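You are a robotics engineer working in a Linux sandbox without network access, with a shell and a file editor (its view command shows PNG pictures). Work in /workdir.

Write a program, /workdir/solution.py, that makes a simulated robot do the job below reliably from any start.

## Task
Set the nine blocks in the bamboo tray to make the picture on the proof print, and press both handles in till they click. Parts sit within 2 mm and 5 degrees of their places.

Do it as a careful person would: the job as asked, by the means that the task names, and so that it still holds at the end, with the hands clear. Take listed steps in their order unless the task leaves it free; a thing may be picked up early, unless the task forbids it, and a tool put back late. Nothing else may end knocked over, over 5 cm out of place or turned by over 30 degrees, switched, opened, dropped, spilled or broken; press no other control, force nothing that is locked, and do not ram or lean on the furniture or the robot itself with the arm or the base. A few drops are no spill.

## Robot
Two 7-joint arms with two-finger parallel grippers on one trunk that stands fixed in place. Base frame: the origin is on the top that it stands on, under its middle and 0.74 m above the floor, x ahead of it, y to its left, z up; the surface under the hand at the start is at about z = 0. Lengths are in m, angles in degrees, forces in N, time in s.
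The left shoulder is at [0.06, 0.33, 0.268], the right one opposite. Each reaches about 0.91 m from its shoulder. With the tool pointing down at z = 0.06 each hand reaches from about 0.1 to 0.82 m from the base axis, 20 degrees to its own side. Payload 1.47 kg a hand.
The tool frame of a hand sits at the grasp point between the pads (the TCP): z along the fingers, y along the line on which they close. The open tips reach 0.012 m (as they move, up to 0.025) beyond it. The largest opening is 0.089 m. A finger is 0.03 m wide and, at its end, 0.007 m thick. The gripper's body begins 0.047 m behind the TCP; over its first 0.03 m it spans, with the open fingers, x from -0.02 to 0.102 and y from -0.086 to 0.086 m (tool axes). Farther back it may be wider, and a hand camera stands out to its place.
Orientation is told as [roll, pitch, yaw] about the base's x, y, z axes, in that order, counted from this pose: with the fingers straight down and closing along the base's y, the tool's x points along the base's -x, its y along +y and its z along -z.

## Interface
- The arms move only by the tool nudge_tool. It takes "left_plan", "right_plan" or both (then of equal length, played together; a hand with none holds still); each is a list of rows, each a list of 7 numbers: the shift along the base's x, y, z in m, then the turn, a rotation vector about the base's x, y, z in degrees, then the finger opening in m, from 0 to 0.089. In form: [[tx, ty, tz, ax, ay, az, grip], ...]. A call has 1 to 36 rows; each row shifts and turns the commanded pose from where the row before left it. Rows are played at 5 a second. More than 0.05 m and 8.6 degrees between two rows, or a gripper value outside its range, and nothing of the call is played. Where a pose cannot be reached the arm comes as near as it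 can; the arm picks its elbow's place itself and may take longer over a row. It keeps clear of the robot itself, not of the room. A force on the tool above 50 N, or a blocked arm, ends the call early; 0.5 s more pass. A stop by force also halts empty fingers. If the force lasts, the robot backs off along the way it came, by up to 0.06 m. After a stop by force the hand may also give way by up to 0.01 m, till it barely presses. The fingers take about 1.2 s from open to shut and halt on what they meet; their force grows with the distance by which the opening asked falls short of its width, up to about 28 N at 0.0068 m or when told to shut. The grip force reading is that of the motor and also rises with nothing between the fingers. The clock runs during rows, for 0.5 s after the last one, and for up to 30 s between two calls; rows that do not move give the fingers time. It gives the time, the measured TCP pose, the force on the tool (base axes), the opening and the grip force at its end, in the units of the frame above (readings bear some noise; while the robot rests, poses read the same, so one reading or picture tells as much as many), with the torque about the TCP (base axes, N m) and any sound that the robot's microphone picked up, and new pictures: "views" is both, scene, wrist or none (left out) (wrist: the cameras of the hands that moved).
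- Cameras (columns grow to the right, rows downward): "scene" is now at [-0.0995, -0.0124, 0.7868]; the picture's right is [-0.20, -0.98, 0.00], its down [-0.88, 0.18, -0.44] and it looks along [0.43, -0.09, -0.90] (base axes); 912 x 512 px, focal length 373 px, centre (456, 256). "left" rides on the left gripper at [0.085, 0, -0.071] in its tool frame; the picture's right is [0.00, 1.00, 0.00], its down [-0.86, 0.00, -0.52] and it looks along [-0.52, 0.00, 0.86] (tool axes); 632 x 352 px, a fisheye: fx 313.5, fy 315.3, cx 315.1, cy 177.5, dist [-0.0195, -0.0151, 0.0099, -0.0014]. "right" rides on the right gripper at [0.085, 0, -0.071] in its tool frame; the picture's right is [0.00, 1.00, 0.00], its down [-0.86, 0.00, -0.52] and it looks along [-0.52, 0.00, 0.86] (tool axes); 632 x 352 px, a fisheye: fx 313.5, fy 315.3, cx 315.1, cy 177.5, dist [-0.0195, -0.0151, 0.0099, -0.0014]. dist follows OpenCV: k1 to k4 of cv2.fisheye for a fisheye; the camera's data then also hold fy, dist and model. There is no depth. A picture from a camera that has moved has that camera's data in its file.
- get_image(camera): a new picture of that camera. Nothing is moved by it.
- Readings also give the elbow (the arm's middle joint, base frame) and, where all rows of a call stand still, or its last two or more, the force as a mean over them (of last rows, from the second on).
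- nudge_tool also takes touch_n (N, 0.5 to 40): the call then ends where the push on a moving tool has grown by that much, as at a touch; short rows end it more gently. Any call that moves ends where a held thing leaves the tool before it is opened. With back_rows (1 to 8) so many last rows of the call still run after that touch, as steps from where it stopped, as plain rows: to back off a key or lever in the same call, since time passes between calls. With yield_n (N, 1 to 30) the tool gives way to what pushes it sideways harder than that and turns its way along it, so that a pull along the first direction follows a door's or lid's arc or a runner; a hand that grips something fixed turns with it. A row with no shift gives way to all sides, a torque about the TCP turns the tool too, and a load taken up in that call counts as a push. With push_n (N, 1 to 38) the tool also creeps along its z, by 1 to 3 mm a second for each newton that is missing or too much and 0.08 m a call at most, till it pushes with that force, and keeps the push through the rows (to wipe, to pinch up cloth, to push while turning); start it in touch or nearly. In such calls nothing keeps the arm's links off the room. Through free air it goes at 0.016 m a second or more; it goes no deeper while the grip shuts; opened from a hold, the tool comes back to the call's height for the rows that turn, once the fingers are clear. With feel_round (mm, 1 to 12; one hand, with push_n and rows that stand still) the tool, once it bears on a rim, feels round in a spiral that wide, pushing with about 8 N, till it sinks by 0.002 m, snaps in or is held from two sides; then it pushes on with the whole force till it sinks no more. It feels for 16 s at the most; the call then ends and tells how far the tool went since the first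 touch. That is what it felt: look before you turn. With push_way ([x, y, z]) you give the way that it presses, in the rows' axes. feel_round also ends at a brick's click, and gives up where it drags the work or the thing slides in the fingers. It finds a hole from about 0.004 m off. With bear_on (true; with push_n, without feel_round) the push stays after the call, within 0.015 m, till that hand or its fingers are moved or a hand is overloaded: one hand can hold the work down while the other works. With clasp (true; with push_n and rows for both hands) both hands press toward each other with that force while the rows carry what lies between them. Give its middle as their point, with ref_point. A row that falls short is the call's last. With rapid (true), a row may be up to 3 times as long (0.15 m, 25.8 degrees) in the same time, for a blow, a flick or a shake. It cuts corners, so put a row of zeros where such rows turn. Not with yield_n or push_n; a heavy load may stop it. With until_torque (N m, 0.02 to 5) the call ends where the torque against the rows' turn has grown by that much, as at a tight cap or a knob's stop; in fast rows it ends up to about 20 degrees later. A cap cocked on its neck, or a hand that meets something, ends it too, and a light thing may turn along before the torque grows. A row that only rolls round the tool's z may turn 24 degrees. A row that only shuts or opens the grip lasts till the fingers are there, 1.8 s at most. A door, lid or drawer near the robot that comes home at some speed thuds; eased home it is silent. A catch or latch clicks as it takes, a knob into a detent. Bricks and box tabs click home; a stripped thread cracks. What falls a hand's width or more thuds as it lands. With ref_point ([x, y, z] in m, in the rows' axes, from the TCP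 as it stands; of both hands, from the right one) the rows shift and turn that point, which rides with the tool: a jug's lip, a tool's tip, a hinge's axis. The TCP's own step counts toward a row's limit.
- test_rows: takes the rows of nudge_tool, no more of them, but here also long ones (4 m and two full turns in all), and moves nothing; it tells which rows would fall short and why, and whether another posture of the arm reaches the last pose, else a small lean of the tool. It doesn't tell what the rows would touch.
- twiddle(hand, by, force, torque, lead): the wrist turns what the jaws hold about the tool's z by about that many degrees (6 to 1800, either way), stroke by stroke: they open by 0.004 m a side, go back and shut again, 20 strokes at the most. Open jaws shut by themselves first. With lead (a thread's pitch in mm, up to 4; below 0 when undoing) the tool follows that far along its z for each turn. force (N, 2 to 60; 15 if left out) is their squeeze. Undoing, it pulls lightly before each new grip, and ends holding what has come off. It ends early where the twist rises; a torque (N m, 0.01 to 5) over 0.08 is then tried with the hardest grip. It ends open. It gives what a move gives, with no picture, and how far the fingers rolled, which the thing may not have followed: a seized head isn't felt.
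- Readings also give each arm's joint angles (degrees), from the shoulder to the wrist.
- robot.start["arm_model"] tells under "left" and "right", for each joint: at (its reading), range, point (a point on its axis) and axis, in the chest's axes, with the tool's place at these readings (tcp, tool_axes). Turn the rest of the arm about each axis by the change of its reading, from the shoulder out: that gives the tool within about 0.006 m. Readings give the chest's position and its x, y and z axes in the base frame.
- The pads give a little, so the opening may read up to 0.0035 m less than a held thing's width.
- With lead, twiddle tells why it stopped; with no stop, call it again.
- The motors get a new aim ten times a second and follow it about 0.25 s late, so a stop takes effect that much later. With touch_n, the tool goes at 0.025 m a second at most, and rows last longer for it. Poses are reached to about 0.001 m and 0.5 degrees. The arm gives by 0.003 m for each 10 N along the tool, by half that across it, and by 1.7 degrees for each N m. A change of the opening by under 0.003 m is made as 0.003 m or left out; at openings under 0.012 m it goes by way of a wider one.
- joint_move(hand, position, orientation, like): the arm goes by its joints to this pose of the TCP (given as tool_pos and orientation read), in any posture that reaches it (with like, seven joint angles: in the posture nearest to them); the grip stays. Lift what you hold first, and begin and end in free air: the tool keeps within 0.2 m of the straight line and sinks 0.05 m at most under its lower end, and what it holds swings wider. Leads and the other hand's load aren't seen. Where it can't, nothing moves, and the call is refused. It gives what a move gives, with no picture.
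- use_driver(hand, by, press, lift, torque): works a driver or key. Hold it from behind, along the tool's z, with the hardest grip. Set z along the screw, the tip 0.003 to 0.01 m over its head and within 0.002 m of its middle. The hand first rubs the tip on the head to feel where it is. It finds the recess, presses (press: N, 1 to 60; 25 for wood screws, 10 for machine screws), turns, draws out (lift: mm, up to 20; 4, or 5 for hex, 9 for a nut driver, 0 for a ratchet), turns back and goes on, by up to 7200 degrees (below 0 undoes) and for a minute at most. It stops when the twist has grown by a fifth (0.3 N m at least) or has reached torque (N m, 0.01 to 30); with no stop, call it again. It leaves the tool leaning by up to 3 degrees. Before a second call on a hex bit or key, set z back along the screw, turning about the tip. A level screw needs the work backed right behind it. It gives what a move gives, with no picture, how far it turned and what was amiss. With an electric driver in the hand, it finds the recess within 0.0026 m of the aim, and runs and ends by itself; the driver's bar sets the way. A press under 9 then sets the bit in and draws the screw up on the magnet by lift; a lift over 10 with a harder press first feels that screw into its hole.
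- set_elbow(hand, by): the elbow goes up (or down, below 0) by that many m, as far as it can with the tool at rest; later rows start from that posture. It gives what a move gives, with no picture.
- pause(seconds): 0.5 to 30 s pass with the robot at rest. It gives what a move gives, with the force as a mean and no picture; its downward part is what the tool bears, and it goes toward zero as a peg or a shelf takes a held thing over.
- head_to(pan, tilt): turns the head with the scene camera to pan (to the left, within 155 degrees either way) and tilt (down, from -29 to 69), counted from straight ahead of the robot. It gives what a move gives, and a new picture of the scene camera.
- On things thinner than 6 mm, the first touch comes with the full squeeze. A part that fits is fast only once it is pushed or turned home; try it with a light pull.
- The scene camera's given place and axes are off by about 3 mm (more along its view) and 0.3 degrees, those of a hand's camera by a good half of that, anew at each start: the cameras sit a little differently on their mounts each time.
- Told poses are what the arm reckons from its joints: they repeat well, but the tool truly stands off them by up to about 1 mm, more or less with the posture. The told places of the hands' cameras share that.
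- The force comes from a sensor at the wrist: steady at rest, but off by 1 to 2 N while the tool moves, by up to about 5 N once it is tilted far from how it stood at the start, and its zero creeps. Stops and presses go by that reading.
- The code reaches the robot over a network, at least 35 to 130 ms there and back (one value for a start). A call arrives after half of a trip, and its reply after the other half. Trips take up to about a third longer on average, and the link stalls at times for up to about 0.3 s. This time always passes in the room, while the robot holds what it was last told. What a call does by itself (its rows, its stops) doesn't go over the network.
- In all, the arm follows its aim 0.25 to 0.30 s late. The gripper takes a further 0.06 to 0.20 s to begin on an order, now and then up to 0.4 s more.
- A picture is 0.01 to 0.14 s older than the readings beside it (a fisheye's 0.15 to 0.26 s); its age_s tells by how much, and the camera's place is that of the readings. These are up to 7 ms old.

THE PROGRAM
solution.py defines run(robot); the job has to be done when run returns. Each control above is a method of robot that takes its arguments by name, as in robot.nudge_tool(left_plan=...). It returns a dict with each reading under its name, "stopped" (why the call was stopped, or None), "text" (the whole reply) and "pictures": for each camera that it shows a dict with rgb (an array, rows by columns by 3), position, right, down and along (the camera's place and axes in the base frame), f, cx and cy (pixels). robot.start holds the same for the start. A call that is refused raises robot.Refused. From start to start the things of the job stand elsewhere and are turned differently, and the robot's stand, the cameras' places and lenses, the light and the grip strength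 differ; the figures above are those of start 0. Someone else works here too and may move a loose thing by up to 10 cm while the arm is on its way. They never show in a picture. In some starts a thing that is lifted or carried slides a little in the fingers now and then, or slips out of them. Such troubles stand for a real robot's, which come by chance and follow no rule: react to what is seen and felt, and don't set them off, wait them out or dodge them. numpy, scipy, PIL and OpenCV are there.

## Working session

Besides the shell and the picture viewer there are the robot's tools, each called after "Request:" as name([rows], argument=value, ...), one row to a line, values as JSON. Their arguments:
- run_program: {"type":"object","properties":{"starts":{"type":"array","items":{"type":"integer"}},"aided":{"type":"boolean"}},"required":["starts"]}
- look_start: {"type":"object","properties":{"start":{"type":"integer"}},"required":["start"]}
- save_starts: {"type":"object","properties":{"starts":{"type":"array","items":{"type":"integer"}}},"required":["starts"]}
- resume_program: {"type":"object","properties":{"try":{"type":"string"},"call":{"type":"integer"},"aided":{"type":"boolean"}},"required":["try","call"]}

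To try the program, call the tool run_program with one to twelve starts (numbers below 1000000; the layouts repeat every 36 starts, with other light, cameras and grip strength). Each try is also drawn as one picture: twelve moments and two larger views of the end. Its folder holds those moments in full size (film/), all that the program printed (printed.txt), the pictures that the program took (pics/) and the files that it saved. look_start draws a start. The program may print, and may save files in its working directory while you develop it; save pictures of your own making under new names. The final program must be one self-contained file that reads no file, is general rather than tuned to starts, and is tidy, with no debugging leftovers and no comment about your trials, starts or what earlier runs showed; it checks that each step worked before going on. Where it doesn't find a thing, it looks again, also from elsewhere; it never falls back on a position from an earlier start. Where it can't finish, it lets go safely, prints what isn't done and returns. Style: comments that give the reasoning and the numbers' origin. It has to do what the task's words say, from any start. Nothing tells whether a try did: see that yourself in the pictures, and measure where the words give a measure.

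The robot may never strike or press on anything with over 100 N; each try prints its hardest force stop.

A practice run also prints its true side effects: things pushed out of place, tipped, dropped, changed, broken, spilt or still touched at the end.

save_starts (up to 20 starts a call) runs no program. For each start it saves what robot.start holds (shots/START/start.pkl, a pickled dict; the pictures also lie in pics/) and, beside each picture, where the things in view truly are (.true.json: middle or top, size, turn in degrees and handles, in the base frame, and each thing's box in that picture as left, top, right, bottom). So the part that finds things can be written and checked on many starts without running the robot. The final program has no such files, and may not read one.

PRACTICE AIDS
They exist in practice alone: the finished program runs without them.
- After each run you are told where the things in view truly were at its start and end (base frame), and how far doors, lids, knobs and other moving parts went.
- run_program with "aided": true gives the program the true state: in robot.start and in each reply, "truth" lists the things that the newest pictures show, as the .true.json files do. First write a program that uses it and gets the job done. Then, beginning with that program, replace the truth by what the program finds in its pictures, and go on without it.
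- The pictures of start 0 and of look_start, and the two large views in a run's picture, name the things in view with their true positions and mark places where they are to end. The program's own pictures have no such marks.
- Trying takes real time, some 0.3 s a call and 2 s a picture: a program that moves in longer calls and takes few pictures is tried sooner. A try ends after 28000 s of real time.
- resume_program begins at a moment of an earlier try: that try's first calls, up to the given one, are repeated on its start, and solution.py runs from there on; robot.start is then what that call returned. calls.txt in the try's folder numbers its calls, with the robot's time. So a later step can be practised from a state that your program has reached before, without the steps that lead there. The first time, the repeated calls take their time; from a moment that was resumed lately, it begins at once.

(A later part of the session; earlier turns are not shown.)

```bash
cd /workdir && ls && cmp solution.py final_ctx14a.py && echo same && wc -l solution.py src/*.py && cat final.sh mk.sh
```

```text
build.py
dev.py
e11.py
e12.py
e13.py
e14.py
e15.py
e16.py
ed.py
exp0.py
exp1.py
exp10.py
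exp11.py
exp146.py
exp2.py
exp3.py
exp4.py
exp5.py
exp6.py
exp7.py
exp8.py
exp9.py
exp_edge.py
exp_edge2.py
exp_res.py
explib.py
final.sh
final_ctx10.py
final_ctx11.py
final_ctx13.py
final_ctx14a.py
geo.py
lib0.py
mk.sh
mont.py
pics
probe.py
replay.py
rp.py
runs
s.png
sheet.py
shots
solution.py
src
src_ctx10a
src_ctx11
src_ctx12
src_ctx13
src_ctx3
src_ctx4
src_ctx5
src_ctx6
src_ctx7
src_ctx8
src_ctx9
src_pre_tidy
st.py
start0
survey.py
survey2.py
sv.py
t_190.py
t_195.py
t_195b.py
t_195c.py
t_195d.py
t_195e.py
t_195f.py
t_195g.py
t_206.py
t_all.py
t_b1.py
t_b2.py
t_b3.py
t_c1.py
t_c2.py
t_c3.py
t_carve.py
t_cast.py
t_f1.py
t_f2.py
t_f3.py
t_h1.py
t_h2.py
t_kin.py
t_motion.py
t_o.py
t_path.py
t_plan.py
t_print.py
t_rect.py
t_rep.py
t_route.py
t_route2.py
t_s.py
t_s2.py
t_s3.py
t_steep.py
t_steep2.py
t_steepan.py
t_steepset.py
t_y.py
t_y2.py
t_y3.py
t_y4.py
tmp
vt.py
same
  2456 solution.py
   344 src/p1_geometry.py
   771 src/p2_vision.py
   271 src/p3_motion.py
   383 src/p4_scene.py
   679 src/p5_task.py
  4904 total
python3 build.py solution.py src/p1_geometry.py src/p2_vision.py src/p3_motion.py src/p4_scene.py src/p5_task.py && python3 -c "import ast;ast.parse(open(\"solution.py\").read())"
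python3 build.py solution.py src/p1_geometry.py src/p2_vision.py src/p3_motion.py src/p4_scene.py src/p5_task.py dev.py $1 && python3 -c "import ast;ast.parse(open('solution.py').read())"
```

```bash
cd /workdir && grep -n "steep_guesses" -r src && grep -n "def viewpoints" -A60 src/p4_scene.py
```

```text
src/p4_scene.py:141:            guesses += self.back.steep_guesses(view, places, self.screens(), self.supports())
src/p2_vision.py:609:    def steep_guesses(self, view, places, others, supports):
295:    def viewpoints(self, arm, points, distance, directions):
296-        """The cost and the tool's pose for each view of the points from one of the directions."""
297-        middle, other = points.mean(0), self.other(arm)
298-        room, hand = self.room(arm, not other.load), arm.hand_balls()
299-        screens = Solids() if self.print.missing else self.print.solids(-.005)
300-        screens += other.solids() if other.load else Solids()
301-        for way, roll in itertools.product(directions, range(0, 360, 45)):
302-            right = unit(np.cross(Y, way))
303-            camera = pose(middle + distance * way, np.c_[right, np.cross(right, way), -way])
304-            # Aimed 8 degrees low, as the fingers fill the picture's lower part.
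305-            camera = camera @ turn(Z, roll) @ turn(X, -8)
306-            T = camera @ inv(MOUNT)
307-            balls = moved_balls(T, hand)
308-            if tilt(-T[:3, 2]) < 65 and room.gap(balls) > .02 and bottom(balls) > CRUISE:
309-                view = self.views[arm].changed(pose=camera, blocked=self.own_screens(arm, T))
310-                hidden = 1 - view.sees(points, screens).mean()
311-                yield (arm.effort(*arm.postures(T, room, hand)) + 1200 * hidden
312-                       + self.shun(arm, T) + self.using(arm, middle)), T
313-
314-    def aim_camera(self, points, distance, directions):
315-        """Bring a free hand to where its camera sees the points, and return its arm; None if
316-        there is no such place. The next best places are much like the best, so they are skipped."""
317-        options = [(cost, arm, T) for arm in self.arms if not arm.load
318-                   for cost, T in self.viewpoints(arm, points, distance, directions)
319-                   if cost < np.inf]
320-        for _, arm, T in sorted(options, key=cost_of)[:12:4]:
321-            with contextlib.suppress(Trouble):
322-                if not self.other(arm).load:
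323-                    self.park(self.other(arm))
324-                self.go(arm, T)
325-                return arm
326-        return None
327-
328-    def look_at(self, points, distance, directions=None):
329-        """Straight from above the lamps glare off the blocks, so a view leans by 22 degrees."""
330-        directions = directions or [
331-            apply(turn(Z, angle + self.chance.uniform(0, 60)) @ turn(Y, 22), Z)
332-            for angle in range(0, 360, 60)]
333-        arm = self.aim_camera(points, distance, directions)
334-        return arm and self.snap(arm)
335-
336-    def look_over(self, x, y, distance=.33):
337-        return self.look_at(lattice(*[(-.07, 0, .07)] * 2, [.02]) + (x, y, 0), distance)
338-
339-    def read_print(self):
340-        """Find the print and learn its tiles. The hands first go up to where they pass over it."""
341-        for arm in self.arms:
342-            self.line(arm, shifted(arm.tool, (.38 - arm.tool[2, 3]) * Z), .04)
343-        for angle, arm in itertools.product((0, 40, -80), self.arms):
344-            if self.print.missing:
345-                self.line(arm, pose(arm.aim[:3, 3], turn(Z, angle)[:3, :3] @ arm.aim[:3, :3]))
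346-                self.snap(arm)
347-        for y in (0, .25, -.25):     # then from over the near half of the table, looking ahead
348-            if self.print.missing:
349-                ahead = lattice([.55], (y - .15, y + .15), (0, 2 * PRINT_HEIGHT))
350-                self.look_at(ahead, .45, [apply(turn(Y, -35), Z)])
351-        corners = lattice(*[(-.6 * TILE, .6 * TILE)] * 2, [.002])
352-        for lean in (0, 15, -15, 0):
353-            if self.print.pose is not None and self.unread_tiles():
354-                points = np.vstack([tile_middle(*place) + corners for place in self.unread_tiles()])
355-                facing = (self.print.pose @ turn(Y, lean))[:3, 2]
```

```bash
cd /workdir && sed -n 1,294p src/p4_scene.py
```

```text
# ------------------------------------------------------------------------------------------
# Keeping track of what lies where
# ------------------------------------------------------------------------------------------
TABLE = Solids([(pose((0, 0, -.5)), np.array([2, 2, .5]))])
# What a thing can rest on in the tray: the floors of pockets and holes, the ribs between the
# pockets, and the rims. Each is given as x, y, the height of its top, and half sizes in x and y.
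TRAY_FLOORS = [(0, 0, -POCKET_DEPTH, .09, .09), (0, 0, -LOOSE_DEPTH, .12, .09)]
TRAY_RIBS = [rib for s in (-1, 1) for rib in (
    (s * PITCH / 2, 0, 0, .0045, .09), (0, s * PITCH / 2, 0, .09, .0045),
    (0, s * .091, 0, .12, .0055), (s * .0925, 0, 0, .007, .09), (s * HOLE_X, 0, 0, .013, .028))]
TRAY_SUPPORTS = [(pose((x, y, top - .005)), np.array([dx, dy, .005]))
                 for x, y, top, dx, dy in TRAY_FLOORS + TRAY_RIBS]
PARKED = np.array([.27, .36, .40])       # of the left hand: high, and over its own side
# Patches of the table that together take in all that the hands can reach, from right to left.
PATCHES = [(.30, -.33), (.45, -.45), (.08, -.17), (.33, -.05), (.30, .22), (.08, .15), (.42, .36)]
MORE_PATCHES = [(.15, -.52), (.52, -.20), (.15, 0), (.50, .10), (.15, .45), (-.05, -.17),
                (-.05, .17)]


def tile_middle(row, column):
    return np.array([(column - 1) * TILE, (1 - row) * TILE, 0])


class Scene(Mover):
    def __init__(self, robot):
        super().__init__(robot)
        self.print, self.tray, self.board = Print(), make_tray(), make_board()
        self.tiles, self.handles, self.back = {}, [Handle(1), Handle(2)], Back()
        self.edges_too = False               # whether blocks are looked for on their edges
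        # Less the margins of note_walls, this is the room that the arms start in.
        self.table, self.walls = lattice((0, .5), (-.56, .56)), Solids()
        self.setbacks = []                   # (arm, tool pose) at which something went wrong
        self.chance = np.random.default_rng(0)               # makes each new try a little different
        self.gains, self.offsets, self.views = {}, {}, {}    # of each hand's camera
        for arm in self.arms:
            picture = robot.start['pictures'][arm.side]
            self.gains[arm] = white_balance(picture['rgb'])
            self.offsets[arm] = mount_error(View(picture), arm.tool)
            self.take_in(arm, picture)

    @property
    def blocks(self):
        return [self.tiles[place] for place in sorted(self.tiles)]

    @property
    def things(self):
        return [self.print, self.tray, self.board, *self.blocks, *self.handles, self.back]

    # -- what is in the way ---------------------------------------------------------------
    def parts(self, *but):
        """All things, where they were last seen. The face-down block is one of the missing ones."""
        but += tuple(block for block in self.blocks if block.missing and self.back in but)
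        return sum((thing.solids() for thing in self.things
                    if thing.pose is not None and thing not in but), Solids())

    def screens(self, but=None):
        """What may hide a thing. The tray is taken smaller, so that it doesn't hide what touches
        it; what hides the tray from within is its own cargo."""
        return sum((thing.solids(-.004 * (thing is self.tray)) for thing in self.things
                    if not thing.missing and thing not in (but, self.board)
                    and (thing.seat is None or but is not self.tray)), Solids())

    def supports(self):
        """What things rest on, drawn in by the error of its place, and clear of the pegs' holes."""
        boxes = []
        if not self.board.missing:
            (holder, _), (board, _) = self.board.solids().boxes
            boxes += [(holder, HOLDER - (.003, .026, 0)), (holder @ pose(-PEG_LENGTH * Z), HOLDER),
                      (board, BOARD - (.003, .003, 0))]
        if not self.tray.missing:
            boxes += moved_boxes(self.tray.pose, TRAY_SUPPORTS)
            boxes += [(block.pose, BLOCK - (.003, .003, 0)) for block in self.blocks
                      if block.seat is not None]
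        return TABLE + Solids(boxes)

    def room(self, arm, other_parked=False):
        """All that stands higher than the parts, the other arm included. The robot keeps some
        35 mm between its arms of its own accord, so a planned way has to as well."""
        other = self.other(arm)
        room = TABLE + self.walls + MAST + Solids(balls=other.column_balls())
        if self.print.pose is not None:
            room += self.print.solids(.005)
        if other_parked and not self.parked(other):
            return room + Solids(balls=[*PARKED * (1, other.outward, 1) + .14 * Z, .13])
        room += other.solids(.035 - ARM_GAP)
        return room + other.load.solids() if other.load else room

    def own_screens(self, arm, T):
        """The parts of the robot that can block a camera's sight, with its tool at T."""
        fingers = [(at, half + .002) for at, half in finger_boxes(arm.width)]
        linkage = finger_balls(arm.width)
        balls = [moved_balls(T, linkage[linkage[:, 3] > 0]),
                 self.left.column_balls(), self.right.column_balls()]
        return MAST + Solids(moved_boxes(T, fingers), np.vstack(balls))

    # -- pictures -------------------------------------------------------------------------
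    def snap(self, arm):
        """A picture from where the hand is. It is up to 0.26 s old, hence the pause."""
        self.call('pause', seconds=.5)
        return self.take_in(arm, self.robot.get_image(camera=arm.side)['pictures'][arm.side])

    def take_in(self, arm, picture):
        blocked = (self.own_screens(arm, arm.tool) + self.other(arm).solids()
                   + Solids(balls=arm.arm_balls(arm.q)[0][0]))
        view = self.views[arm] = View(picture, self.gains[arm], self.offsets[arm], blocked)
        self.study(view)
        if view.eye[2] > .25:
            self.note_walls(view)
        return view

    def study(self, view):
        """Check all that should be in the picture, and search it for all that is missing."""
        @functools.cache
        def top():
            """At about the height of a block's face on the board; drawn only for a search."""
            return TopView(view, .022, Solids() if self.print.missing else self.print.solids())

        for thing in (self.print, self.tray, self.board):
            if not self.follow(thing, view):
                self.choose(thing, view, thing.guesses(view, top()), .008)
        if self.board.missing:       # the parts' distance is told by what they lie on
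            return
        lost = [block for block in self.blocks if not self.follow(block, view)]
        patches = painted_patches(view, top(), self.back, self.supports()) if lost else []
        for block, guesses in block_guesses(view, patches, lost).items():
            self.choose(block, view, guesses, .005)
        # A block that shows nowhere may lie on its face, or stand on its edge.
        wanted = any(block.missing for block in lost) or self.back.in_hand is not None
        if not (wanted and self.follow(self.back, view)):
            self.back.pose, self.back.missing, self.back.blur = None, True, np.inf
            self.choose(self.back, view, self.back_guesses(view, patches) if wanted else [], .005)
        for handle in [handle for handle in self.handles if not self.follow(handle, view)]:
            self.choose(handle, view, handle.guesses(view, top()), .005)

    def back_guesses(self, view, patches):
        """One that leans on the print doesn't stand out as a patch, so all its foot is tried."""
        guesses = self.back.guesses(view, patches)
        if self.edges_too:
            foot = lattice(np.arange(-.13, .14, .02), [-1.5 * TILE], [2 * BLOCK[2]])
            places = np.vstack([apply(self.print.pose, foot)] + [T[:3, 3] for T in patches])
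            guesses += self.back.steep_guesses(view, places, self.screens(), self.supports())
        return guesses

    def follow(self, thing, view):
        """Fit a thing anew where it was; False if it has to be searched for."""
        if thing.seat is not None:
            thing.pose = self.tray.pose @ thing.seat
        if thing.seat is not None or thing.in_hand is not None:
            return True
        if thing.pose is None:
            return False
        outline = apply(thing.pose, thing.outline[:, :3])
        if view.pixel(thing.pose[:3, 3]) > FAR or not view.frames(outline).any():
            return not thing.missing
        T, quality, shown = self.check(thing, thing.pose, view, .004)
        if quality > thing.kept:
            self.accept(thing, T, view)
        elif thing in (self.print, self.board):      # kept clear of till they show elsewhere
            return shown < .4
        elif shown > .4 if thing is self.tray else shown > .8 and view.blur(T[:3, 3]) < SHARP:
            thing.missing = True
        return not thing.missing

    def check(self, thing, T, view, reach):
        return thing.check(T, view, self.screens(thing), self.supports(), reach)

    def choose(self, thing, view, guesses, reach):
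        """Take the best of the guesses, if it is good and no part like it is known to be there."""
        like = self.blocks if thing is self.back else self.handles if thing in self.handles else []
        taken = [apply(other.pose, other.heart) for other in like
                 if other is not thing and not other.missing]
        taken = view.project(np.reshape(taken, (-1, 3)))

        def good(T, quality, shown):
            heart = apply(T, thing.heart)
            gaps = np.linalg.norm(taken - view.project(heart), axis=1) * view.pixel(heart)
            near = view.pixel(T[:3, 3]) < FAR or thing is self.print
            if thing is self.board and not view.sees(heart[None], self.screens())[0]:
                return False         # its edges alone also fit with the holder under the tray
            return quality > thing.sure and shown > .25 and near and (gaps > .01).all()

        fits = [self.check(thing, T, view, reach) for T in guesses]
        if fits := [fit for fit in fits if good(*fit)]:
            thing.blur = np.inf      # where it was no longer counts
            self.accept(thing, best_fit(fits)[0], view)

    def accept(self, thing, T, view):
        """Take the pose over, unless it only repeats one from a much nearer view."""
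        if thing is self.tray:
            # It looks the same both ways round: keep to one, at first the one that has the
            # picture's top away from the robot.
            upward = X if thing.pose is None else thing.pose[:3, 1]
            T = T if T[:3, 1] @ upward >= 0 else T @ turn(Z, 180)
        if thing is self.board:
            T = levelled(T, HOLDER_TOP)
        large = thing in (self.print, self.tray, self.board)
        blur = view.pixel(T[:3, 3]) if large else view.blur(T[:3, 3])
        if blur < max(1.3 * thing.blur, .0009) or apart(T, thing.pose)[0] > 7 * blur:
            thing.pose, thing.blur = T, blur
        thing.missing, thing.seen_in = False, view

    def unread_tiles(self):
        return [place for place in itertools.product(range(3), repeat=2) if place not in self.tiles]

    def cut_tiles(self, view):
        """Learn each block's looks from its tile, where that is seen whole."""
        T, quality, _ = self.print.check(self.print.pose, view, Solids(), None, .004)
        for place in self.unread_tiles():
            points = apply(T, face_points(48, TILE / 2) + tile_middle(*place))
            if quality > self.print.kept and view.sees(points.reshape(-1, 3)).all():
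                self.tiles[place] = Block(*place, view.sample(points))

    def note_walls(self, view):
        """Walls stand at the table's edges. So the arms keep over what has been seen to be
        table, within its nearest straight bounds to the right, ahead and to the left. They keep
        short of those, since joint_move may stray from a planned way, the elbows most of all."""
        top = TopView(view, 0, self.screens())
        wood = (np.linalg.norm(chroma(blurred(top.rgb, 1)) - WOOD, axis=-1) < .08) & (top.seen > 0)
        wood = cv2.erode(np.uint8(wood), np.ones((5, 5)), borderValue=0) > 0
        points = np.vstack([self.table, top.points[wood][:, :2]])
        self.table, self.walls = cv2.convexHull(np.float32(points))[:, 0], Solids()
        for side, short in ((-90, .09), (0, .05), (90, .09)):
            frames = [flat(.25, .3 * np.sign(side), 0, side + angle) for angle in range(-15, 16)]
            extents = [((self.table - frame[:2, 3]) @ frame[:2, 0]).max() for frame in frames]
            wall = frames[np.argmin(extents)] @ pose((min(extents) - short + .5) * X)
            self.walls += Solids([(wall, np.array([.5, 2, 2]))])

    # -- getting about --------------------------------------------------------------------
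    def shun(self, arm, T):
        """A cost for poses within some 3 cm and 14 degrees of a setback."""
        gaps = [apart(T, where) for which, where in self.setbacks if which is arm]
        return 400 * np.exp(-((np.reshape(gaps, (-1, 2)) / (.03, 14)) ** 2).sum(1)).sum()

    def lowest(self, arm, T=None):
        return bottom(moved_balls(arm.tool if T is None else T, arm.hand_balls()))

    def lifted(self, arm, height):
        """The aim moved till the lowest point is that high, along the fingers if they are steep."""
        back = -arm.aim[:3, 2] if tilt(-arm.aim[:3, 2]) < 40 else Z
        return shifted(arm.aim, back * (height - self.lowest(arm)) / back[2])

    def rise(self, arm):
        """Draw the hand back, the way that its fingers point, till it is clear of the other
        hand and over all the parts."""
        other = self.other(arm)
        beside = other.solids() + (other.load.solids() if other.load else Solids())
        if beside.gap(moved_balls(arm.tool, arm.hand_balls())) < ARM_GAP:
            self.line(arm, arm.aim @ pose(-.07 * Z), .01, touch_n=15)
        if self.lowest(arm) < CRUISE - .005:
            self.line(arm, self.lifted(arm, CRUISE), .012)

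    def go(self, arm, *poses, onward=lambda q: 0):
        """Bring the tool to the first pose, in a posture from which it can go on to the others.
        onward gives what postures will cost after that."""
        self.rise(arm)
        try:
            for tries in range(3):
                room = self.room(arm)
                q, cost = arm.approach(poses, room, arm.hand_balls())
                if not len(q):
                    raise Trouble(f'the {arm.side} arm has no posture for it')
                cost += onward(q) + self.chance.uniform(0, 150 * tries, len(q))
                route = arm.route(q, cost, room)
                if len(route) == 2 and np.abs(route[1] - route[0]).max() < 15:
                    self.line(arm, poses[0])     # so short a way is as good as straight
                    break
                try:
                    self.swing(arm, route)
                    break
                except Trouble:
                    if tries == 2:
                        raise
            if apart(arm.tool, poses[0])[0] > .005:
                raise Trouble(f'the {arm.side} arm fell short')
        except Trouble:
            self.setbacks.append((arm, poses[0]))
            raise

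    def parked(self, arm):
        return np.linalg.norm(arm.tool[:3, 3] - PARKED * (1, arm.outward, 1)) < .02

    def park(self, arm):
        if not self.parked(arm):
            self.rise(arm)
            room, hand, place = self.room(arm), arm.hand_balls(), PARKED * (1, arm.outward, 1)
            poses = [flat(*place, yaw) @ pose(R=DOWN) for yaw in range(0, 360, 45)]
            costs = [arm.effort(*arm.postures(T, room, hand)) + self.shun(arm, T) for T in poses]
            self.go(arm, poses[np.argmin(costs)])

    def using(self, arm, point):
        """The cost of working there with this arm: the other one has to be parked, and a reach
        far across to its side is cramped."""
        return 80 * (not self.parked(self.other(arm))) + 800 * max(-arm.outward * point[1] - .05, 0)
```

```bash
cd /workdir && sed -n 354,383p src/p4_scene.py; sed -n 470,771p src/p2_vision.py
```

```text
                points = np.vstack([tile_middle(*place) + corners for place in self.unread_tiles()])
                facing = (self.print.pose @ turn(Y, lean))[:3, 2]
                if view := self.look_at(apply(self.print.pose, points), .34, [facing]):
                    self.cut_tiles(view)
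        if self.unread_tiles():
            raise Trouble('the proof print could not be read')

    def survey(self):
        for x, y in PATCHES:
            self.look_over(x, y)

    def search(self, thing):
        """Look where it was, from far enough to take in 10 cm all round; then everywhere."""
        places = PATCHES + MORE_PATCHES
        if thing.pose is not None:
            last = thing.pose[:2, 3]
            places = [last, last] + sorted(places, key=lambda place: np.linalg.norm(place - last))
        # A block may be the one that lies face down, which is found in the search for it.
        for place in places[:2] if thing is self.back else places:
            if thing.missing and (self.back.missing or thing not in self.blocks):
                self.look_over(*place, .3)

    def find(self, thing):
        """The search for a block on its edge is slow and less sure, so it comes last."""
        self.search(thing)
        if thing in self.blocks and thing.missing and self.back.missing:
            self.edges_too = True
            self.search(thing)
            self.edges_too = not self.back.missing
        return not thing.missing
    steps = np.linspace(-most, most, count)
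    return np.array([pose(shift) for shift in lattice(steps, steps, [0])])


def signature(faces):
    """Unit vectors that say what faces (..., n, n, 3) look like. Half is their layout of hue,
    which glare leaves alone; half is their pattern, less smooth waves of white light."""
    n = faces.shape[-2]
    waves = unit(np.cos(np.pi * np.outer(range(n // 4), np.arange(n) + .5) / n))
    waves = np.float32(np.kron(waves, waves))
    colours = np.swapaxes(faces.reshape(*faces.shape[:-3], n * n, 3), -1, -2)
    hue = colours - colours.mean(-2, keepdims=True)
    pattern = colours - colours.mean(-1, keepdims=True)
    pattern = pattern - (pattern.mean(-2, keepdims=True) @ waves.T) @ waves
    halves = [unit(part.reshape(*faces.shape[:-3], -1)) for part in (hue, pattern)]
    return np.concatenate(halves, -1) * .5 ** .5


def drawing_marks(tile):
    """Some 60 marks on the edges within a tile's drawing, as they lie on its block."""
    gy, gx = np.gradient(blurred(tile, 1.), axis=(0, 1))
    angle = np.arctan2(2 * (gx * gy).sum(-1), (gx ** 2 - gy ** 2).sum(-1)) / 2
    dx, dy = np.cos(angle), np.sin(angle)
    step = gx * dx[..., None] + gy * dy[..., None]
    strength = np.linalg.norm(step, axis=-1)
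    x, y = np.meshgrid(*[np.arange(len(tile))] * 2)
    behind, ahead = (cv2.remap(strength, *np.float32([x + s * dx, y + s * dy]), cv2.INTER_LINEAR)
                     for s in (-1, 1))
    crest = (strength > np.maximum(behind, ahead)) & (strength > .06 * tile.mean())
    crest[:3] = crest[-3:] = crest[:, :3] = crest[:, -3:] = False
    found = marks(face_points(len(tile), FACE)[crest] + BLOCK[2] * Z, Z,
                  np.dstack([dx, -dy, 0 * dx])[crest], unit(step[crest]))
    return found[::len(found) // 60 + 1]


BLOCK_MARKS = box_marks(0 * Z, BLOCK - .0004, .003)      # its edges are slightly rounded
BLOCK_SPREAD = .01, .01, .006, 10, 10                    # it may lie on an edge of something
STEEP = 40                                               # tipped by more, it leans or stands


class Block(Thing):
    """One block, known by its tile of the print."""
    COARSE, FINE = 10, 24    # pixels across its face, for the search and for the check
    width, depth = 2 * BLOCK[0], POCKET_DEPTH
    release = .052           # 3 mm a side, and the 7 mm of a finger, fit the 14 mm between blocks

    def __init__(self, row, column, tile):
        tile = np.float32(tile)
        super().__init__(f'block in row {row + 1}, column {column + 1}', [(pose(), BLOCK)],
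                         np.vstack([BLOCK_MARKS, drawing_marks(tile)]))
        self.seats = [pose(((column - 1) * PITCH, (1 - row) * PITCH, BLOCK[2] - POCKET_DEPTH))]
        self.looks = {}
        for n in (self.COARSE, self.FINE):
            small = cv2.resize(blurred(tile, .35 * len(tile) / n), (n, n))
            # A block that is turned left by quarter turns shows its tile turned that way.
            self.looks[n] = signature(np.array([np.rot90(small, k) for k in range(4)]))

    @staticmethod
    def faces(view, poses, n):
        """What the view shows where the faces of blocks at these poses would be."""
        points = apply(poses, face_points(n, FACE).reshape(-1, 3) + BLOCK[2] * Z)
        image = blurred(view.rgb, .3 * 2 * BLOCK[0] / n / view.pixel(poses[0, :3, 3]))
        return signature(view.sample(points, image).reshape(-1, n, n, 3))

    def likeness(self, view, poses):
        """For each pose: how like this block the view is there, turned by 0 to 3 quarters."""
        return self.faces(view, poses, self.FINE) @ self.looks[self.FINE].T

    def shows_at(self, T, view):
        """Is it there, to 1.5 mm, and the right way round?"""
        likeness = self.likeness(view, T @ shifts(.0015, 3)).max(0)
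        return likeness.argmax() == 0 and likeness[0] > .75

    def fit_face(self, T, view, others, reach):
        """A round drawing looks much the same turned and shifted. So every quarter turn that
        comes near the best is fitted, each from its own best shift."""
        trials = T @ shifts(.0045, 7)
        rough, fits = self.likeness(view, trials), []
        for quarter in np.flatnonzero(rough.max(0) >= max(rough.max() - .12, min(rough.max(), .7))):
            T = trials[rough[:, quarter].argmax()] @ turn(Z, 90 * quarter)
            T, support, shown = self.fit(T, [view], others, (*BLOCK_SPREAD, 10), reach)
            likeness = self.likeness(view, T[None])[0]
            upright = likeness.argmax() == 0 and tilt(T[:3, 2]) < STEEP
            fits.append((T, min(support + .3, ramp(likeness[0], .45, 1)) * upright, shown))
        return best_fit(fits)

    def check(self, T, view, others, supports, reach):
        """The sun's rays match at every 30 degrees, so a middling fit is tried at those turns."""
        T, quality, shown = self.fit_face(T, view, others, reach)
        if .4 < quality < .85:
            turned = best_fit(self.fit_face(T @ turn(Z, a), view, others, reach) for a in (30, 60))
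            if turned[1] > quality + .1:
                T, quality, shown = turned
        return self.settled(T, view, supports), quality * ramp(shown, .4, .7), shown

    def fit_held(self, T, views, others, tool):
        """It may have slid farther than edges are looked for, so its face is matched first."""
        in_hand = inv(tool) @ T
        slides = lattice(np.linspace(-.0075, .0075, 11), [0], np.linspace(-.003, .009, 7),
                         [0], (-.2, -.1, 0, .1, .2), [0])
        trials = np.array([tool @ varied(in_hand, slide) for slide in slides])
        fit, matched = super().fit_held, trials[self.likeness(views[0], trials)[:, 0].argmax()]
        return best_fit(fit(start, views, others, tool) for start in (T, matched))


class Back(Thing):
    """Any block that has fallen on its face, and so is a plain square, or that stands on its edge.
    Its frame has +z on the side that is up."""
    width, release, seats = Block.width, Block.release, []
    sure, kept = .82, .77    # higher, as it has no drawing to be known by

    def __init__(self):
        super().__init__('block that does not lie face up', [(pose(), BLOCK)], BLOCK_MARKS)

    @staticmethod
    def plainness(T, view, points):
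        """1 if that face is painted or white, unlike an empty pocket, and has no step of
        colour in it, as every tile has; glare is smooth."""
        face = view.sample(apply(T, points), blurred(view.rgb, .001 / view.pixel(T[:3, 3])))
        step = max(np.abs(np.diff(face, 2, axis)).max() for axis in (0, 1))
        painted = np.maximum(vividness(face), ramp(chroma(face)[..., 1], -.2, -.1)).mean()
        return ramp(step / (face.max(-1).mean() + 20), .2, .1) * ramp(painted, .5, .9)

    def guesses(self, view, patches):
        middle = face_points(14, .012) + BLOCK[2] * Z
        return [T @ turn(Z, yaw) for T in patches if self.plainness(T, view, middle) > .5
                for yaw in range(0, 90, 15)]

    def steep_outlines(self, view, place):
        """The three steep poses round a place that have most steps of colour along their edges."""
        offsets, found = shifts(.012, 9)[:, :3, 3], []
        for yaw, slope in lattice(range(0, 360, 15), (45, 60, 75, 90)):
            T = flat(*view.at_height(place, BLOCK[0] + BOARD[2]), yaw) @ turn(X, slope)
            points, side, _ = self.sightlines(T, view, self.marks[self.showing(T, view.eye)][::2])
            a, b = (view.sample(offsets[:, None] + points + way * side) for way in (-.002, .002))
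            score = ramp(np.linalg.norm(a - b, axis=-1) / (a.mean(-1) + 60), .03, .2).mean(1)
            found.append((score.max(), shifted(T, offsets[score.argmax()])))
        return [T for _, T in sorted(found, key=lambda entry: -entry[0])[:3]]

    def steep_guesses(self, view, places, others, supports):
        """Bits of other things make such outlines too, and any light strip looks like a block
        seen from its edge. But a block shows whole, with a face, with a plain back or upper edge,
        and it doesn't reach into anything."""
        upper = lattice(np.linspace(-.019, .019, 14), [BLOCK[1]], (-.002, 0, .002))
        faces = upper.reshape(14, 3, 3), face_points(14, .02) + BLOCK[2] * Z
        for place in places[view.sees(places) & (view.pixel(places) < FAR)]:
            for T in self.steep_outlines(view, place):
                T, _, shown = self.fit_outline(T, view, others, .005)
                T = self.settled(T, view, supports, .03)
                if (shown > .85 and abs(unit(view.eye - T[:3, 3]) @ T[:3, 2]) > .3
                        and max(self.plainness(T, view, face) for face in faces) > .5
                        and others.gap(moved_balls(T, self.outline)) > -.005):
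                    yield T

    def fit_outline(self, T, view, others, reach):
        for share in (1.5, 1):
            T, support, shown = self.fit(T, [view], others, (*BLOCK_SPREAD, 15), share * reach)
        return T, support, shown

    def check(self, T, view, others, supports, reach):
        """A middling fit is tried again from round about, narrowly, as a side's strong upper edge
        draws the faint lower one. A steep block may show its picture, so it need not be plain."""
        steep, fits = tilt(T[:3, 2]) > STEEP, [self.fit_outline(T, view, others, reach)]
        if .5 < fits[0][1] < self.sure:
            fits += [self.fit_outline(T @ pose(.0015 * way), view, others, .001) for way in SIDES]
        T, support, shown = best_fit(fits)
        if not steep:
            support *= self.plainness(T, view, face_points(14, .02) + BLOCK[2] * Z)
            support *= view.blur(T[:3, 3]) < FAR
        quality = support * ramp(shown, .4, .7) * (steep == (tilt(T[:3, 2]) > STEEP))
        return self.settled(T, view, supports), quality, shown

    def fit_held(self, T, views, others, tool):
        """The other hand's camera sees it, and the two arms' errors add up to some 4 mm."""
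        fit = super().fit_held
        return best_fit(fit(T @ shift, views, others, tool) for shift in shifts(.004, 3))


def painted_patches(view, top, block, supports):
    """Level poses of blocks, at the patches of their size that are painted or white."""
    paint = np.maximum(vividness(top.rgb), ramp(top.relative_light(), 1.2, 1.4))
    radius = np.linalg.norm(stencil_points(.044, 0), axis=-1)
    stencil = contrast_stencil(radius < BLOCK[0], (radius > .034) & (radius < .044))
    return [block.settled(at @ pose(-BLOCK[2] * Z), view, supports, .03)
            for score, at in top.peaks(paint, lambda yaw: stencil, [0], 14, .035) if score > .15]


def block_guesses(view, patches, blocks):
    """Poses at which each of the blocks may be: the patches are matched with its tile at all
    turns, level and tipped as much as with one side on the board's edge."""
    tips = [pose()] + [turn(axis, 16) for axis in SIDES]
    trials = np.array([[pose(BLOCK[2] * Z) @ shift @ tip @ turn(Z, yaw) @ pose(-BLOCK[2] * Z)
                        for shift in shifts(.009, 7) for yaw in range(0, 90, 10)] for tip in tips])
    found = {block: [] for block in blocks}
    for at in patches:
        faces = Block.faces(view, at @ trials.reshape(-1, 4, 4), Block.COARSE)
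        for block in blocks:
            likeness = (faces @ block.looks[Block.COARSE].T).reshape(len(tips), -1)
            for tip, best in enumerate(likeness.argmax(1)):
                T = at @ trials[tip, best // 4] @ turn(Z, 90 * (best % 4))
                if likeness[tip, best] > .65:
                    found[block].append((likeness[tip, best], T))
    return {block: [T for _, T in sorted(found[block], key=lambda entry: -entry[0])[:5]]
            for block in blocks}


class Handle(Thing):
    """A dark brown bar on two posts; its light pegs hardly stand out from wood."""
    rounding, heart = .0015, BAR_AT
    sure, kept = .5, .36     # lower, as its quality is a product of two shares
    width, depth, release = 2 * BAR[0], PEG_LENGTH, .028

    def __init__(self, number):
        brown = [(BAR_AT, BAR)] + [(np.array([0, y, POST_Z]), POST) for y in (-HOLE_Y, HOLE_Y)]
        pegs = [((0, y, HANDLE_FOOT + PEG_LENGTH / 2), np.array([PEG_R, PEG_R, PEG_LENGTH / 2]))
                for y in (-HOLE_Y, HOLE_Y)]
        edges = [box_marks(middle, half - self.rounding, .003, BRIGHTER) for middle, half in brown]
        super().__init__(f'handle {number}', [(pose(at), half) for at, half in brown + pegs],
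                         np.vstack(edges))
        self.seats = [flat(x, 0, POST[2] - POST_Z, yaw)
                      for x in (-HOLE_X, HOLE_X) for yaw in (0, 180)]

    def showing(self, T, eye):
        """Only its outline shows: edges with the face beyond turned away, and no part behind."""
        eye = apply(inv(T), eye)
        points, facing, across, _, beyond = self.marks.transpose(1, 0, 2)
        ray = unit(points - eye)
        side = unit(facing * np.abs((across * ray).sum(1, keepdims=True))
                    + across * np.abs((facing * ray).sum(1, keepdims=True)))
        past = points + (self.rounding + .0015) * side
        return (((facing * ray).sum(1) < 0) & ((beyond * ray).sum(1) > 0)
                & ~Solids(self.boxes[:3]).hide(eye, eye + 2 * (past - eye)))

    def guesses(self, view, top):
        """Brown bars, each taken as a handle's at all the ways in which it can lie or stand."""
        def stencil(yaw):
            x, y, _ = np.abs(stencil_points(.070, yaw)).transpose(2, 0, 1)
            between_posts = (np.abs(x - .021) < .005) & (y < .028)
            past_ends = (x < .01) & (np.abs(y - .065) < .004)
            return contrast_stencil((x < BAR[0]) & (y < BAR[1]), between_posts | past_ends)

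        brown, found = brownness(blurred(top.rgb, .7)), []
        for score, at in top.peaks(brown, stencil, range(0, 180, 6), 4, .025):
            for roll in (90, -90, 0, 180) * (score > .25):
                T = pose(R=at[:3, :3]) @ turn(Y, roll) @ pose(-BAR_AT)
                height = BOARD[2] - apply(T, self.outline[:, :3])[:, 2].min()
                found.append(shifted(T, view.at_height(at[:3, 3], height)))
        return found

    def overlap(self, T, view, others):
        """How well the brown in the picture fills this outline and stays within it (0 to 1)."""
        ray = unit(T[:3, 3] - view.eye)
        across = unit(np.cross(ray, T[:3, 1]))
        grid = lattice(np.arange(-.04, .04, .002), np.arange(-.07, .07, .002))
        points = T[:3, 3] + grid @ [across, np.cross(across, ray)]
        points = points[view.sees(points, others)]
        inside, near, within = (
            Solids(self.solids(grown, T).boxes[:3]).hide(view.eye, 2 * points - view.eye)
            for grown in (-.001, .003, .02))
        if not inside.any():
            return 0.
        brown = ramp(view.handles_alone.sample(points[None])[0, :, 0], 200, 130)
        return brown[inside].sum() / (inside.sum() + brown[within & ~near].sum())

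    def rested(self, T, view, supports):
        """Its outline tells little of how it is tipped. But it either stands straight, or lies
        with its weight as low as what is under it allows."""
        along = unit(T[:3, 1] * [1, 1, 0])
        bar = pose(apply(T, BAR_AT), np.c_[np.cross(along, Z), along, Z])
        roll = 90 * round(np.degrees(np.arctan2(T[:3, 2] @ bar[:3, 0], T[2, 2])) / 90)
        tips = lattice(range(-14, 15, 2), range(-30, 31, 3) if abs(roll) == 90 else [0])
        turns = Rotation.from_euler('XY', tips + (0, roll), degrees=True).as_matrix()
        poses = bar @ stacked(0, turns) @ pose(-BAR_AT)
        sinks = supports.headroom(apply(poses, self.outline[:, :3]))
        weight_at = apply(poses, [.6 * BAR_AT])[:, 0, 2] - sinks
        return self.settled(poses[weight_at.argmin()], view, supports, .03)

    def support_at(self, T, views, others):
        return self.fit(T, views, others, (.0003, .0003, .0003, .3, .3, .3), .0015)[1]

    def fit_held(self, T, views, others, tool):
        """It may have swung about the finger tips, so its brown is looked for at several angles."""
        fit, tips = super().fit_held, tool @ pose(.018 * Z)
        brown = [view.handles_alone for view in views]
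        starts = [T] + [fit(tips @ turn(Y, swing) @ inv(tips) @ T, brown, others, tool, .008)[0]
                        for swing in (0, 6, -6, 12, -12)]
        return max((fit(start, views, others, tool, .002) for start in starts),
                   key=lambda found: found[1] * self.overlap(found[0], views[0], others))

    def check(self, T, view, others, supports, reach):
        T = self.settled(T, view, supports, .03)
        for share, tipped in ((2, 10), (1, 1)):
            spread = .01, .01, .001, tipped, tipped, 15
            T, _, _ = self.fit(T, [view.handles_alone], others, spread, share * reach)
            T = self.rested(T, view, supports)
        T, support, shown = self.fit(T, [view], others, (.003, .003, .0005, .5, .5, 5), .0015)
        # Seen from an end, one that stands looks just like one on its back, which is far rarer.
        likely = .8 if tilt(T[:3, 2]) > 150 else 1
        # Close up, its edges fade into its own shadow; but then its brown tells all the better.
        overlap = self.overlap(T, view, others)
        support = max(support, .6 * ramp(overlap, .75, .95))
        return T, likely * overlap * support * ramp(shown, .4, .7), shown
```

```bash
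cd /workdir && cat t_steepset.py t_steepan.py; cat replay.py
```

```text
from replay import *
upper = lattice(np.linspace(-.019, .019, 14), [BLOCK[1]], (-.002, 0, .002)).reshape(14,3,3); facep=face_points(14, .02) + BLOCK[2] * Z
def feats(J,v):
    B=J.back; B.pose,B.missing=None,True; others,sup=J.screens(),J.supports()
    top=TopView(v,.022,J.print.solids()); P=painted_patches(v,top,B,sup)
    foot = lattice(np.arange(-.13, .14, .02), [-1.5 * TILE], [2 * BLOCK[2]])
    places = np.vstack([apply(J.print.pose, foot)] + [T[:3, 3] for T in P]); out=[]
    for place in places[v.sees(places) & (v.pixel(places) < FAR)]:
        for T in B.steep_outlines(v,place):
            T,q,shown=B.fit_outline(T,v,others,.005); T=B.settled(T,v,sup,.03)
            pl=[B.plainness(T,v,f) for f in (upper,facep)]; gap=others.gap(moved_balls(T,B.outline))
            if max(pl)<.5 or gap<-.008 or shown<.45 or q<.5: continue
            T2,q2,sh2=B.check(T,v,others,sup,.005)
            viv=[vividness(v.sample(apply(T,f))).mean() for f in (upper,facep)]
            out.append(dict(T=T,T2=T2,q=q,shown=shown,face=abs(unit(v.eye-T[:3,3])@T[:3,2]),pl=pl,viv=viv,gap=gap,q2=q2,sh2=sh2,px=v.pixel(T[:3,3])))
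    return out
R=[]; part=int(sys.argv[1])
if part==0:
    run='061_start206'; J,c,N=fresh_job(run)
    for n,b in N.items():
        if n!='orange': J.note_seat(b,b.seats[0])
    N['orange'].missing=True; N['orange'].pose=None
    for n in (537,540,543,551,604,608,611,617,675,678,681,742,745,748,823,826,829,886,889,892,979,982,1044,1155,1158,1198,1201,1205,1260,1264,1330,1333,1522,1627,1635,1638,1641,1644,1698,1701,1704,1769,1772,1842,1845,1848):
        v=view_of(pic(run,n),c,.052); J.follow(J.tray,v)
        for b in J.blocks+J.handles: J.follow(b,v)
        true=[np.array([.2675,-.119,.048]) if n<1620 else np.array([.28,.047,.034])]
        R.append((run,n,true,feats(J,v)))
runs=['041_start2','046_start10','047_start14','047_start21','048_start30','053_start190'] if part==0 else ['041_start7','041_start21','046_start17','047_start10','047_start25','047_start5','048_start14','053_start195','045_start151']
for run in runs:
    ks=sorted(int(f[-7:-4]) for f in glob.glob(f'runs/{run}/v*.pkl')); done=0
    for k in ks[11::3]:
        v,x=lv(run,k)
        if v.eye[2]<.24 or not x['truth'] or done>=14: continue
        J,v,x,N=scene_at(run,k,False); done+=1
        if any(t.in_hand is not None for t in J.things): continue
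        true=[np.array(t['centre']) for t in x['truth'] if 'block' in t['name'] and 35<t['tilt']<145]
        for b in J.blocks:
            if b.pose is not None and any(np.linalg.norm(b.pose[:3,3]-t)<.025 for t in true): b.missing=True
        R.append((run,k,true,feats(J,v)))
    pickle.dump(R,open(f'tmp/steep{part}.pkl','wb'))
import pickle,numpy as np
R=pickle.load(open('tmp/steep0.pkl','rb'))+pickle.load(open('tmp/steep1.pkl','rb'))
def lab(f,true): return any(np.linalg.norm(f['T2'][:3,3]-t)<.012 for t in true)
def ev(name,rule,show=False):
    tp=fp=near=0; per={}
    for run,k,true,F in R:
        G=[f for f in F if rule(f) and f['q2']>.82]
        if G:
            f=max(G,key=lambda f:f['q2'])
            if lab(f,true): tp+=1; per[run]=per.get(run,0)+1
            elif any(np.linalg.norm(f['T2'][:3,3]-t)<.035 for t in true): near+=1
            else:
                fp+=1
                if show: print('   FP',run,k,np.round(f['T2'][:3,3],3),{a:np.round(f[a],2).tolist() for a in('q2','shown','face','pl','viv')},'gap %.0f'%(1e3*f['gap']))
    print(name,'views',len(R),'true',tp,'near',near,'false',fp,per)
ev('now',lambda f:f['shown']>.85 and f['face']>.3 and f['gap']>-.005,True)
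ev('noface',lambda f:f['shown']>.85 and f['gap']>-.005,True)
ev('face|vivid',lambda f:f['shown']>.85 and (f['face']>.3 or f['viv'][0]>.8) and f['gap']>-.005,True)
ev('shown.55',lambda f:f['shown']>.55 and f['face']>.3 and f['gap']>-.005)
ev('vivid&plain upper',lambda f:(f['shown']>.85 and f['face']>.3 or f['viv'][0]>.8 and f['pl'][0]>.9 and f['shown']>.55) and f['gap']>-.005,True)
from rp import *
import json,os
def pics(run):
    fs=[f for f in glob.glob(f'runs/{run}/pics/*_[lr]*.png')]
    return sorted(fs,key=lambda f:(int(os.path.basename(f).split('_')[0]),f))
def calib(dev):
    c={}
    for k in (0,1):
        x=pickle.load(open(f'runs/{dev}/v{k:03d}.pkl','rb')); c[x['side']]=x['gains'],x['offset']
    return c
def view_of(f,c,width=.06):
    p=json.load(open(f[:-3]+'json')); p['rgb']=cv2.imread(f)[...,::-1].copy(); side='left' if 'left' in f else 'right'
    v=View(p,*c[side],Solids()); T=View(p).pose@inv(MOUNT); l=finger_balls(width)
    v.blocked=MAST+Solids(moved_boxes(T,[(at,h+.002) for at,h in finger_boxes(width)]),moved_balls(T,l[l[:,3]>0])); v.name=os.path.basename(f)[:-4]; v.tool=T
    return v
def pic(run,n): return glob.glob(f'runs/{run}/pics/{n:03d}_[lr]*.png')[0]

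def own_calib(run):
    c={}
    for side in('left','right'):
        f=f'runs/{run}/pics/000_{side}.png'; p=json.load(open(f[:-3]+'json')); p['rgb']=cv2.imread(f)[...,::-1].copy()
        v=View(p); c[side]=white_balance(p['rgb']),mount_error(v,v.pose@inv(MOUNT))
    return c
def num(f): return int(os.path.basename(f).split('_')[0])
def fresh_job(run,upto=45):
    c=own_calib(run); d,A=arms(int(run.split('start')[1]))
    J=Job.__new__(Job); J.print,J.tray,J.board=Print(),make_tray(),make_board(); J.handles=[Handle(1),Handle(2)]; J.back=Back(); J.tiles={}
    J.edges_too=False; J.arms=J.left,J.right=A['left'],A['right']; J.walls,J.setbacks,J.chance=Solids(),[],np.random.default_rng(0)
    for f in pics(run):
        if num(f)>upto: break
        v=view_of(f,c,.089); J.study(v)
        if num(f) and J.unread_tiles(): J.cut_tiles(v)
    J.views={a:v for a in J.arms}
    return J,c,dict(zip(COL,J.blocks))
```

```bash
cd /workdir && export OMP_NUM_THREADS=1 && grep -n "def scene_at" -A32 rp.py && sed -i 's/        if any(t.in_hand is not None for t in J.things): continue/        if J.print.pose is None or any(t.in_hand is not None for t in J.things): continue/' t_steepset.py && (timeout 560 python3 t_steepset.py 0 > tmp/s0.log 2>&1 & timeout 560 python3 t_steepset.py 1 > tmp/s1.log 2>&1; wait); tail -5 tmp/s0.log tmp/s1.log; ls -la tmp/steep*
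```

```text
3:def scene_at(run,k,prev=True):
4-    """A Scene with the state before view k (poses from view k-1, seats and loads from k)."""
5-    v,x=lv(run,k); p=pickle.load(open(f'/workdir/runs/{run}/v{max(k-1,0):03d}.pkl','rb')) if prev else x
6-    s=Scene.__new__(Scene); s.print,s.tray,s.board=Print(),make_tray(),make_board(); s.handles=[Handle(1),Handle(2)]; s.back=Back()
7-    s.tiles=get_tiles(run)
8-    names=dict(zip(['print','tray','board']+COL+['handle 1','handle 2','back'],s.things))
9-    for n,t in names.items():
10-        if n in x['things']:
11-            t.pose,t.missing,t.in_hand,t.seat=x['things'][n]
12-            if t.in_hand is None and t.seat is None and n in p['things'] and p['things'][n][0] is not None and p['things'][n][2] is None: t.pose,t.missing=p['things'][n][:2]
13-    s.tray.fill([t for t in s.things if t.seat is not None])
14-    return s,v,x,names
15-_T={}
16-def get_tiles(run):
17-    if run not in _T:
18-        for k in range(2,12):
19-            v,x=lv(run,k+1)
20-            if 'pink' in x['things']: break
21-        v,x=lv(run,k); _T[run]=(v,x['things']['print'][0])
22-    return {(i//3,i%3):b for i,b in enumerate(tiles_from(*_T[run]))}
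23-def tr(x,name):
24-    return [t for t in x['truth'] or [] if t['name']==name]
25-exec(compile(open('/workdir/src/p5_task.py').read(),'p5','exec'))
26-def job_at(run,k,prev=False):
27-    """A Job with the state after view k; arms at their start postures unless given."""
28-    s,v,x,N=scene_at(run,k,prev); d,A=arms(int(run.split('start')[1]))
29-    J=Job.__new__(Job); vars(J).update(vars(s)); J.arms=J.left,J.right=A['left'],A['right']
30-    J.walls,J.setbacks,J.chance=Solids(),[],np.random.default_rng(0); J.views={a:v for a in J.arms}
31-    return J,v,x,N
32-def ps(T): return '(%.4f %.4f %.4f y%.1f t%.1f)' % (*T[:3, 3], np.degrees(np.arctan2(T[1, 0], T[0, 0])), tilt(T[:3, 2]))
-rw-r--r-- 1 agent agent 450495 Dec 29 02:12 tmp/steep0.pkl
-rw-r--r-- 1 agent agent 207169 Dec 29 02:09 tmp/steep1.pkltail: option used in invalid context -- 5
```

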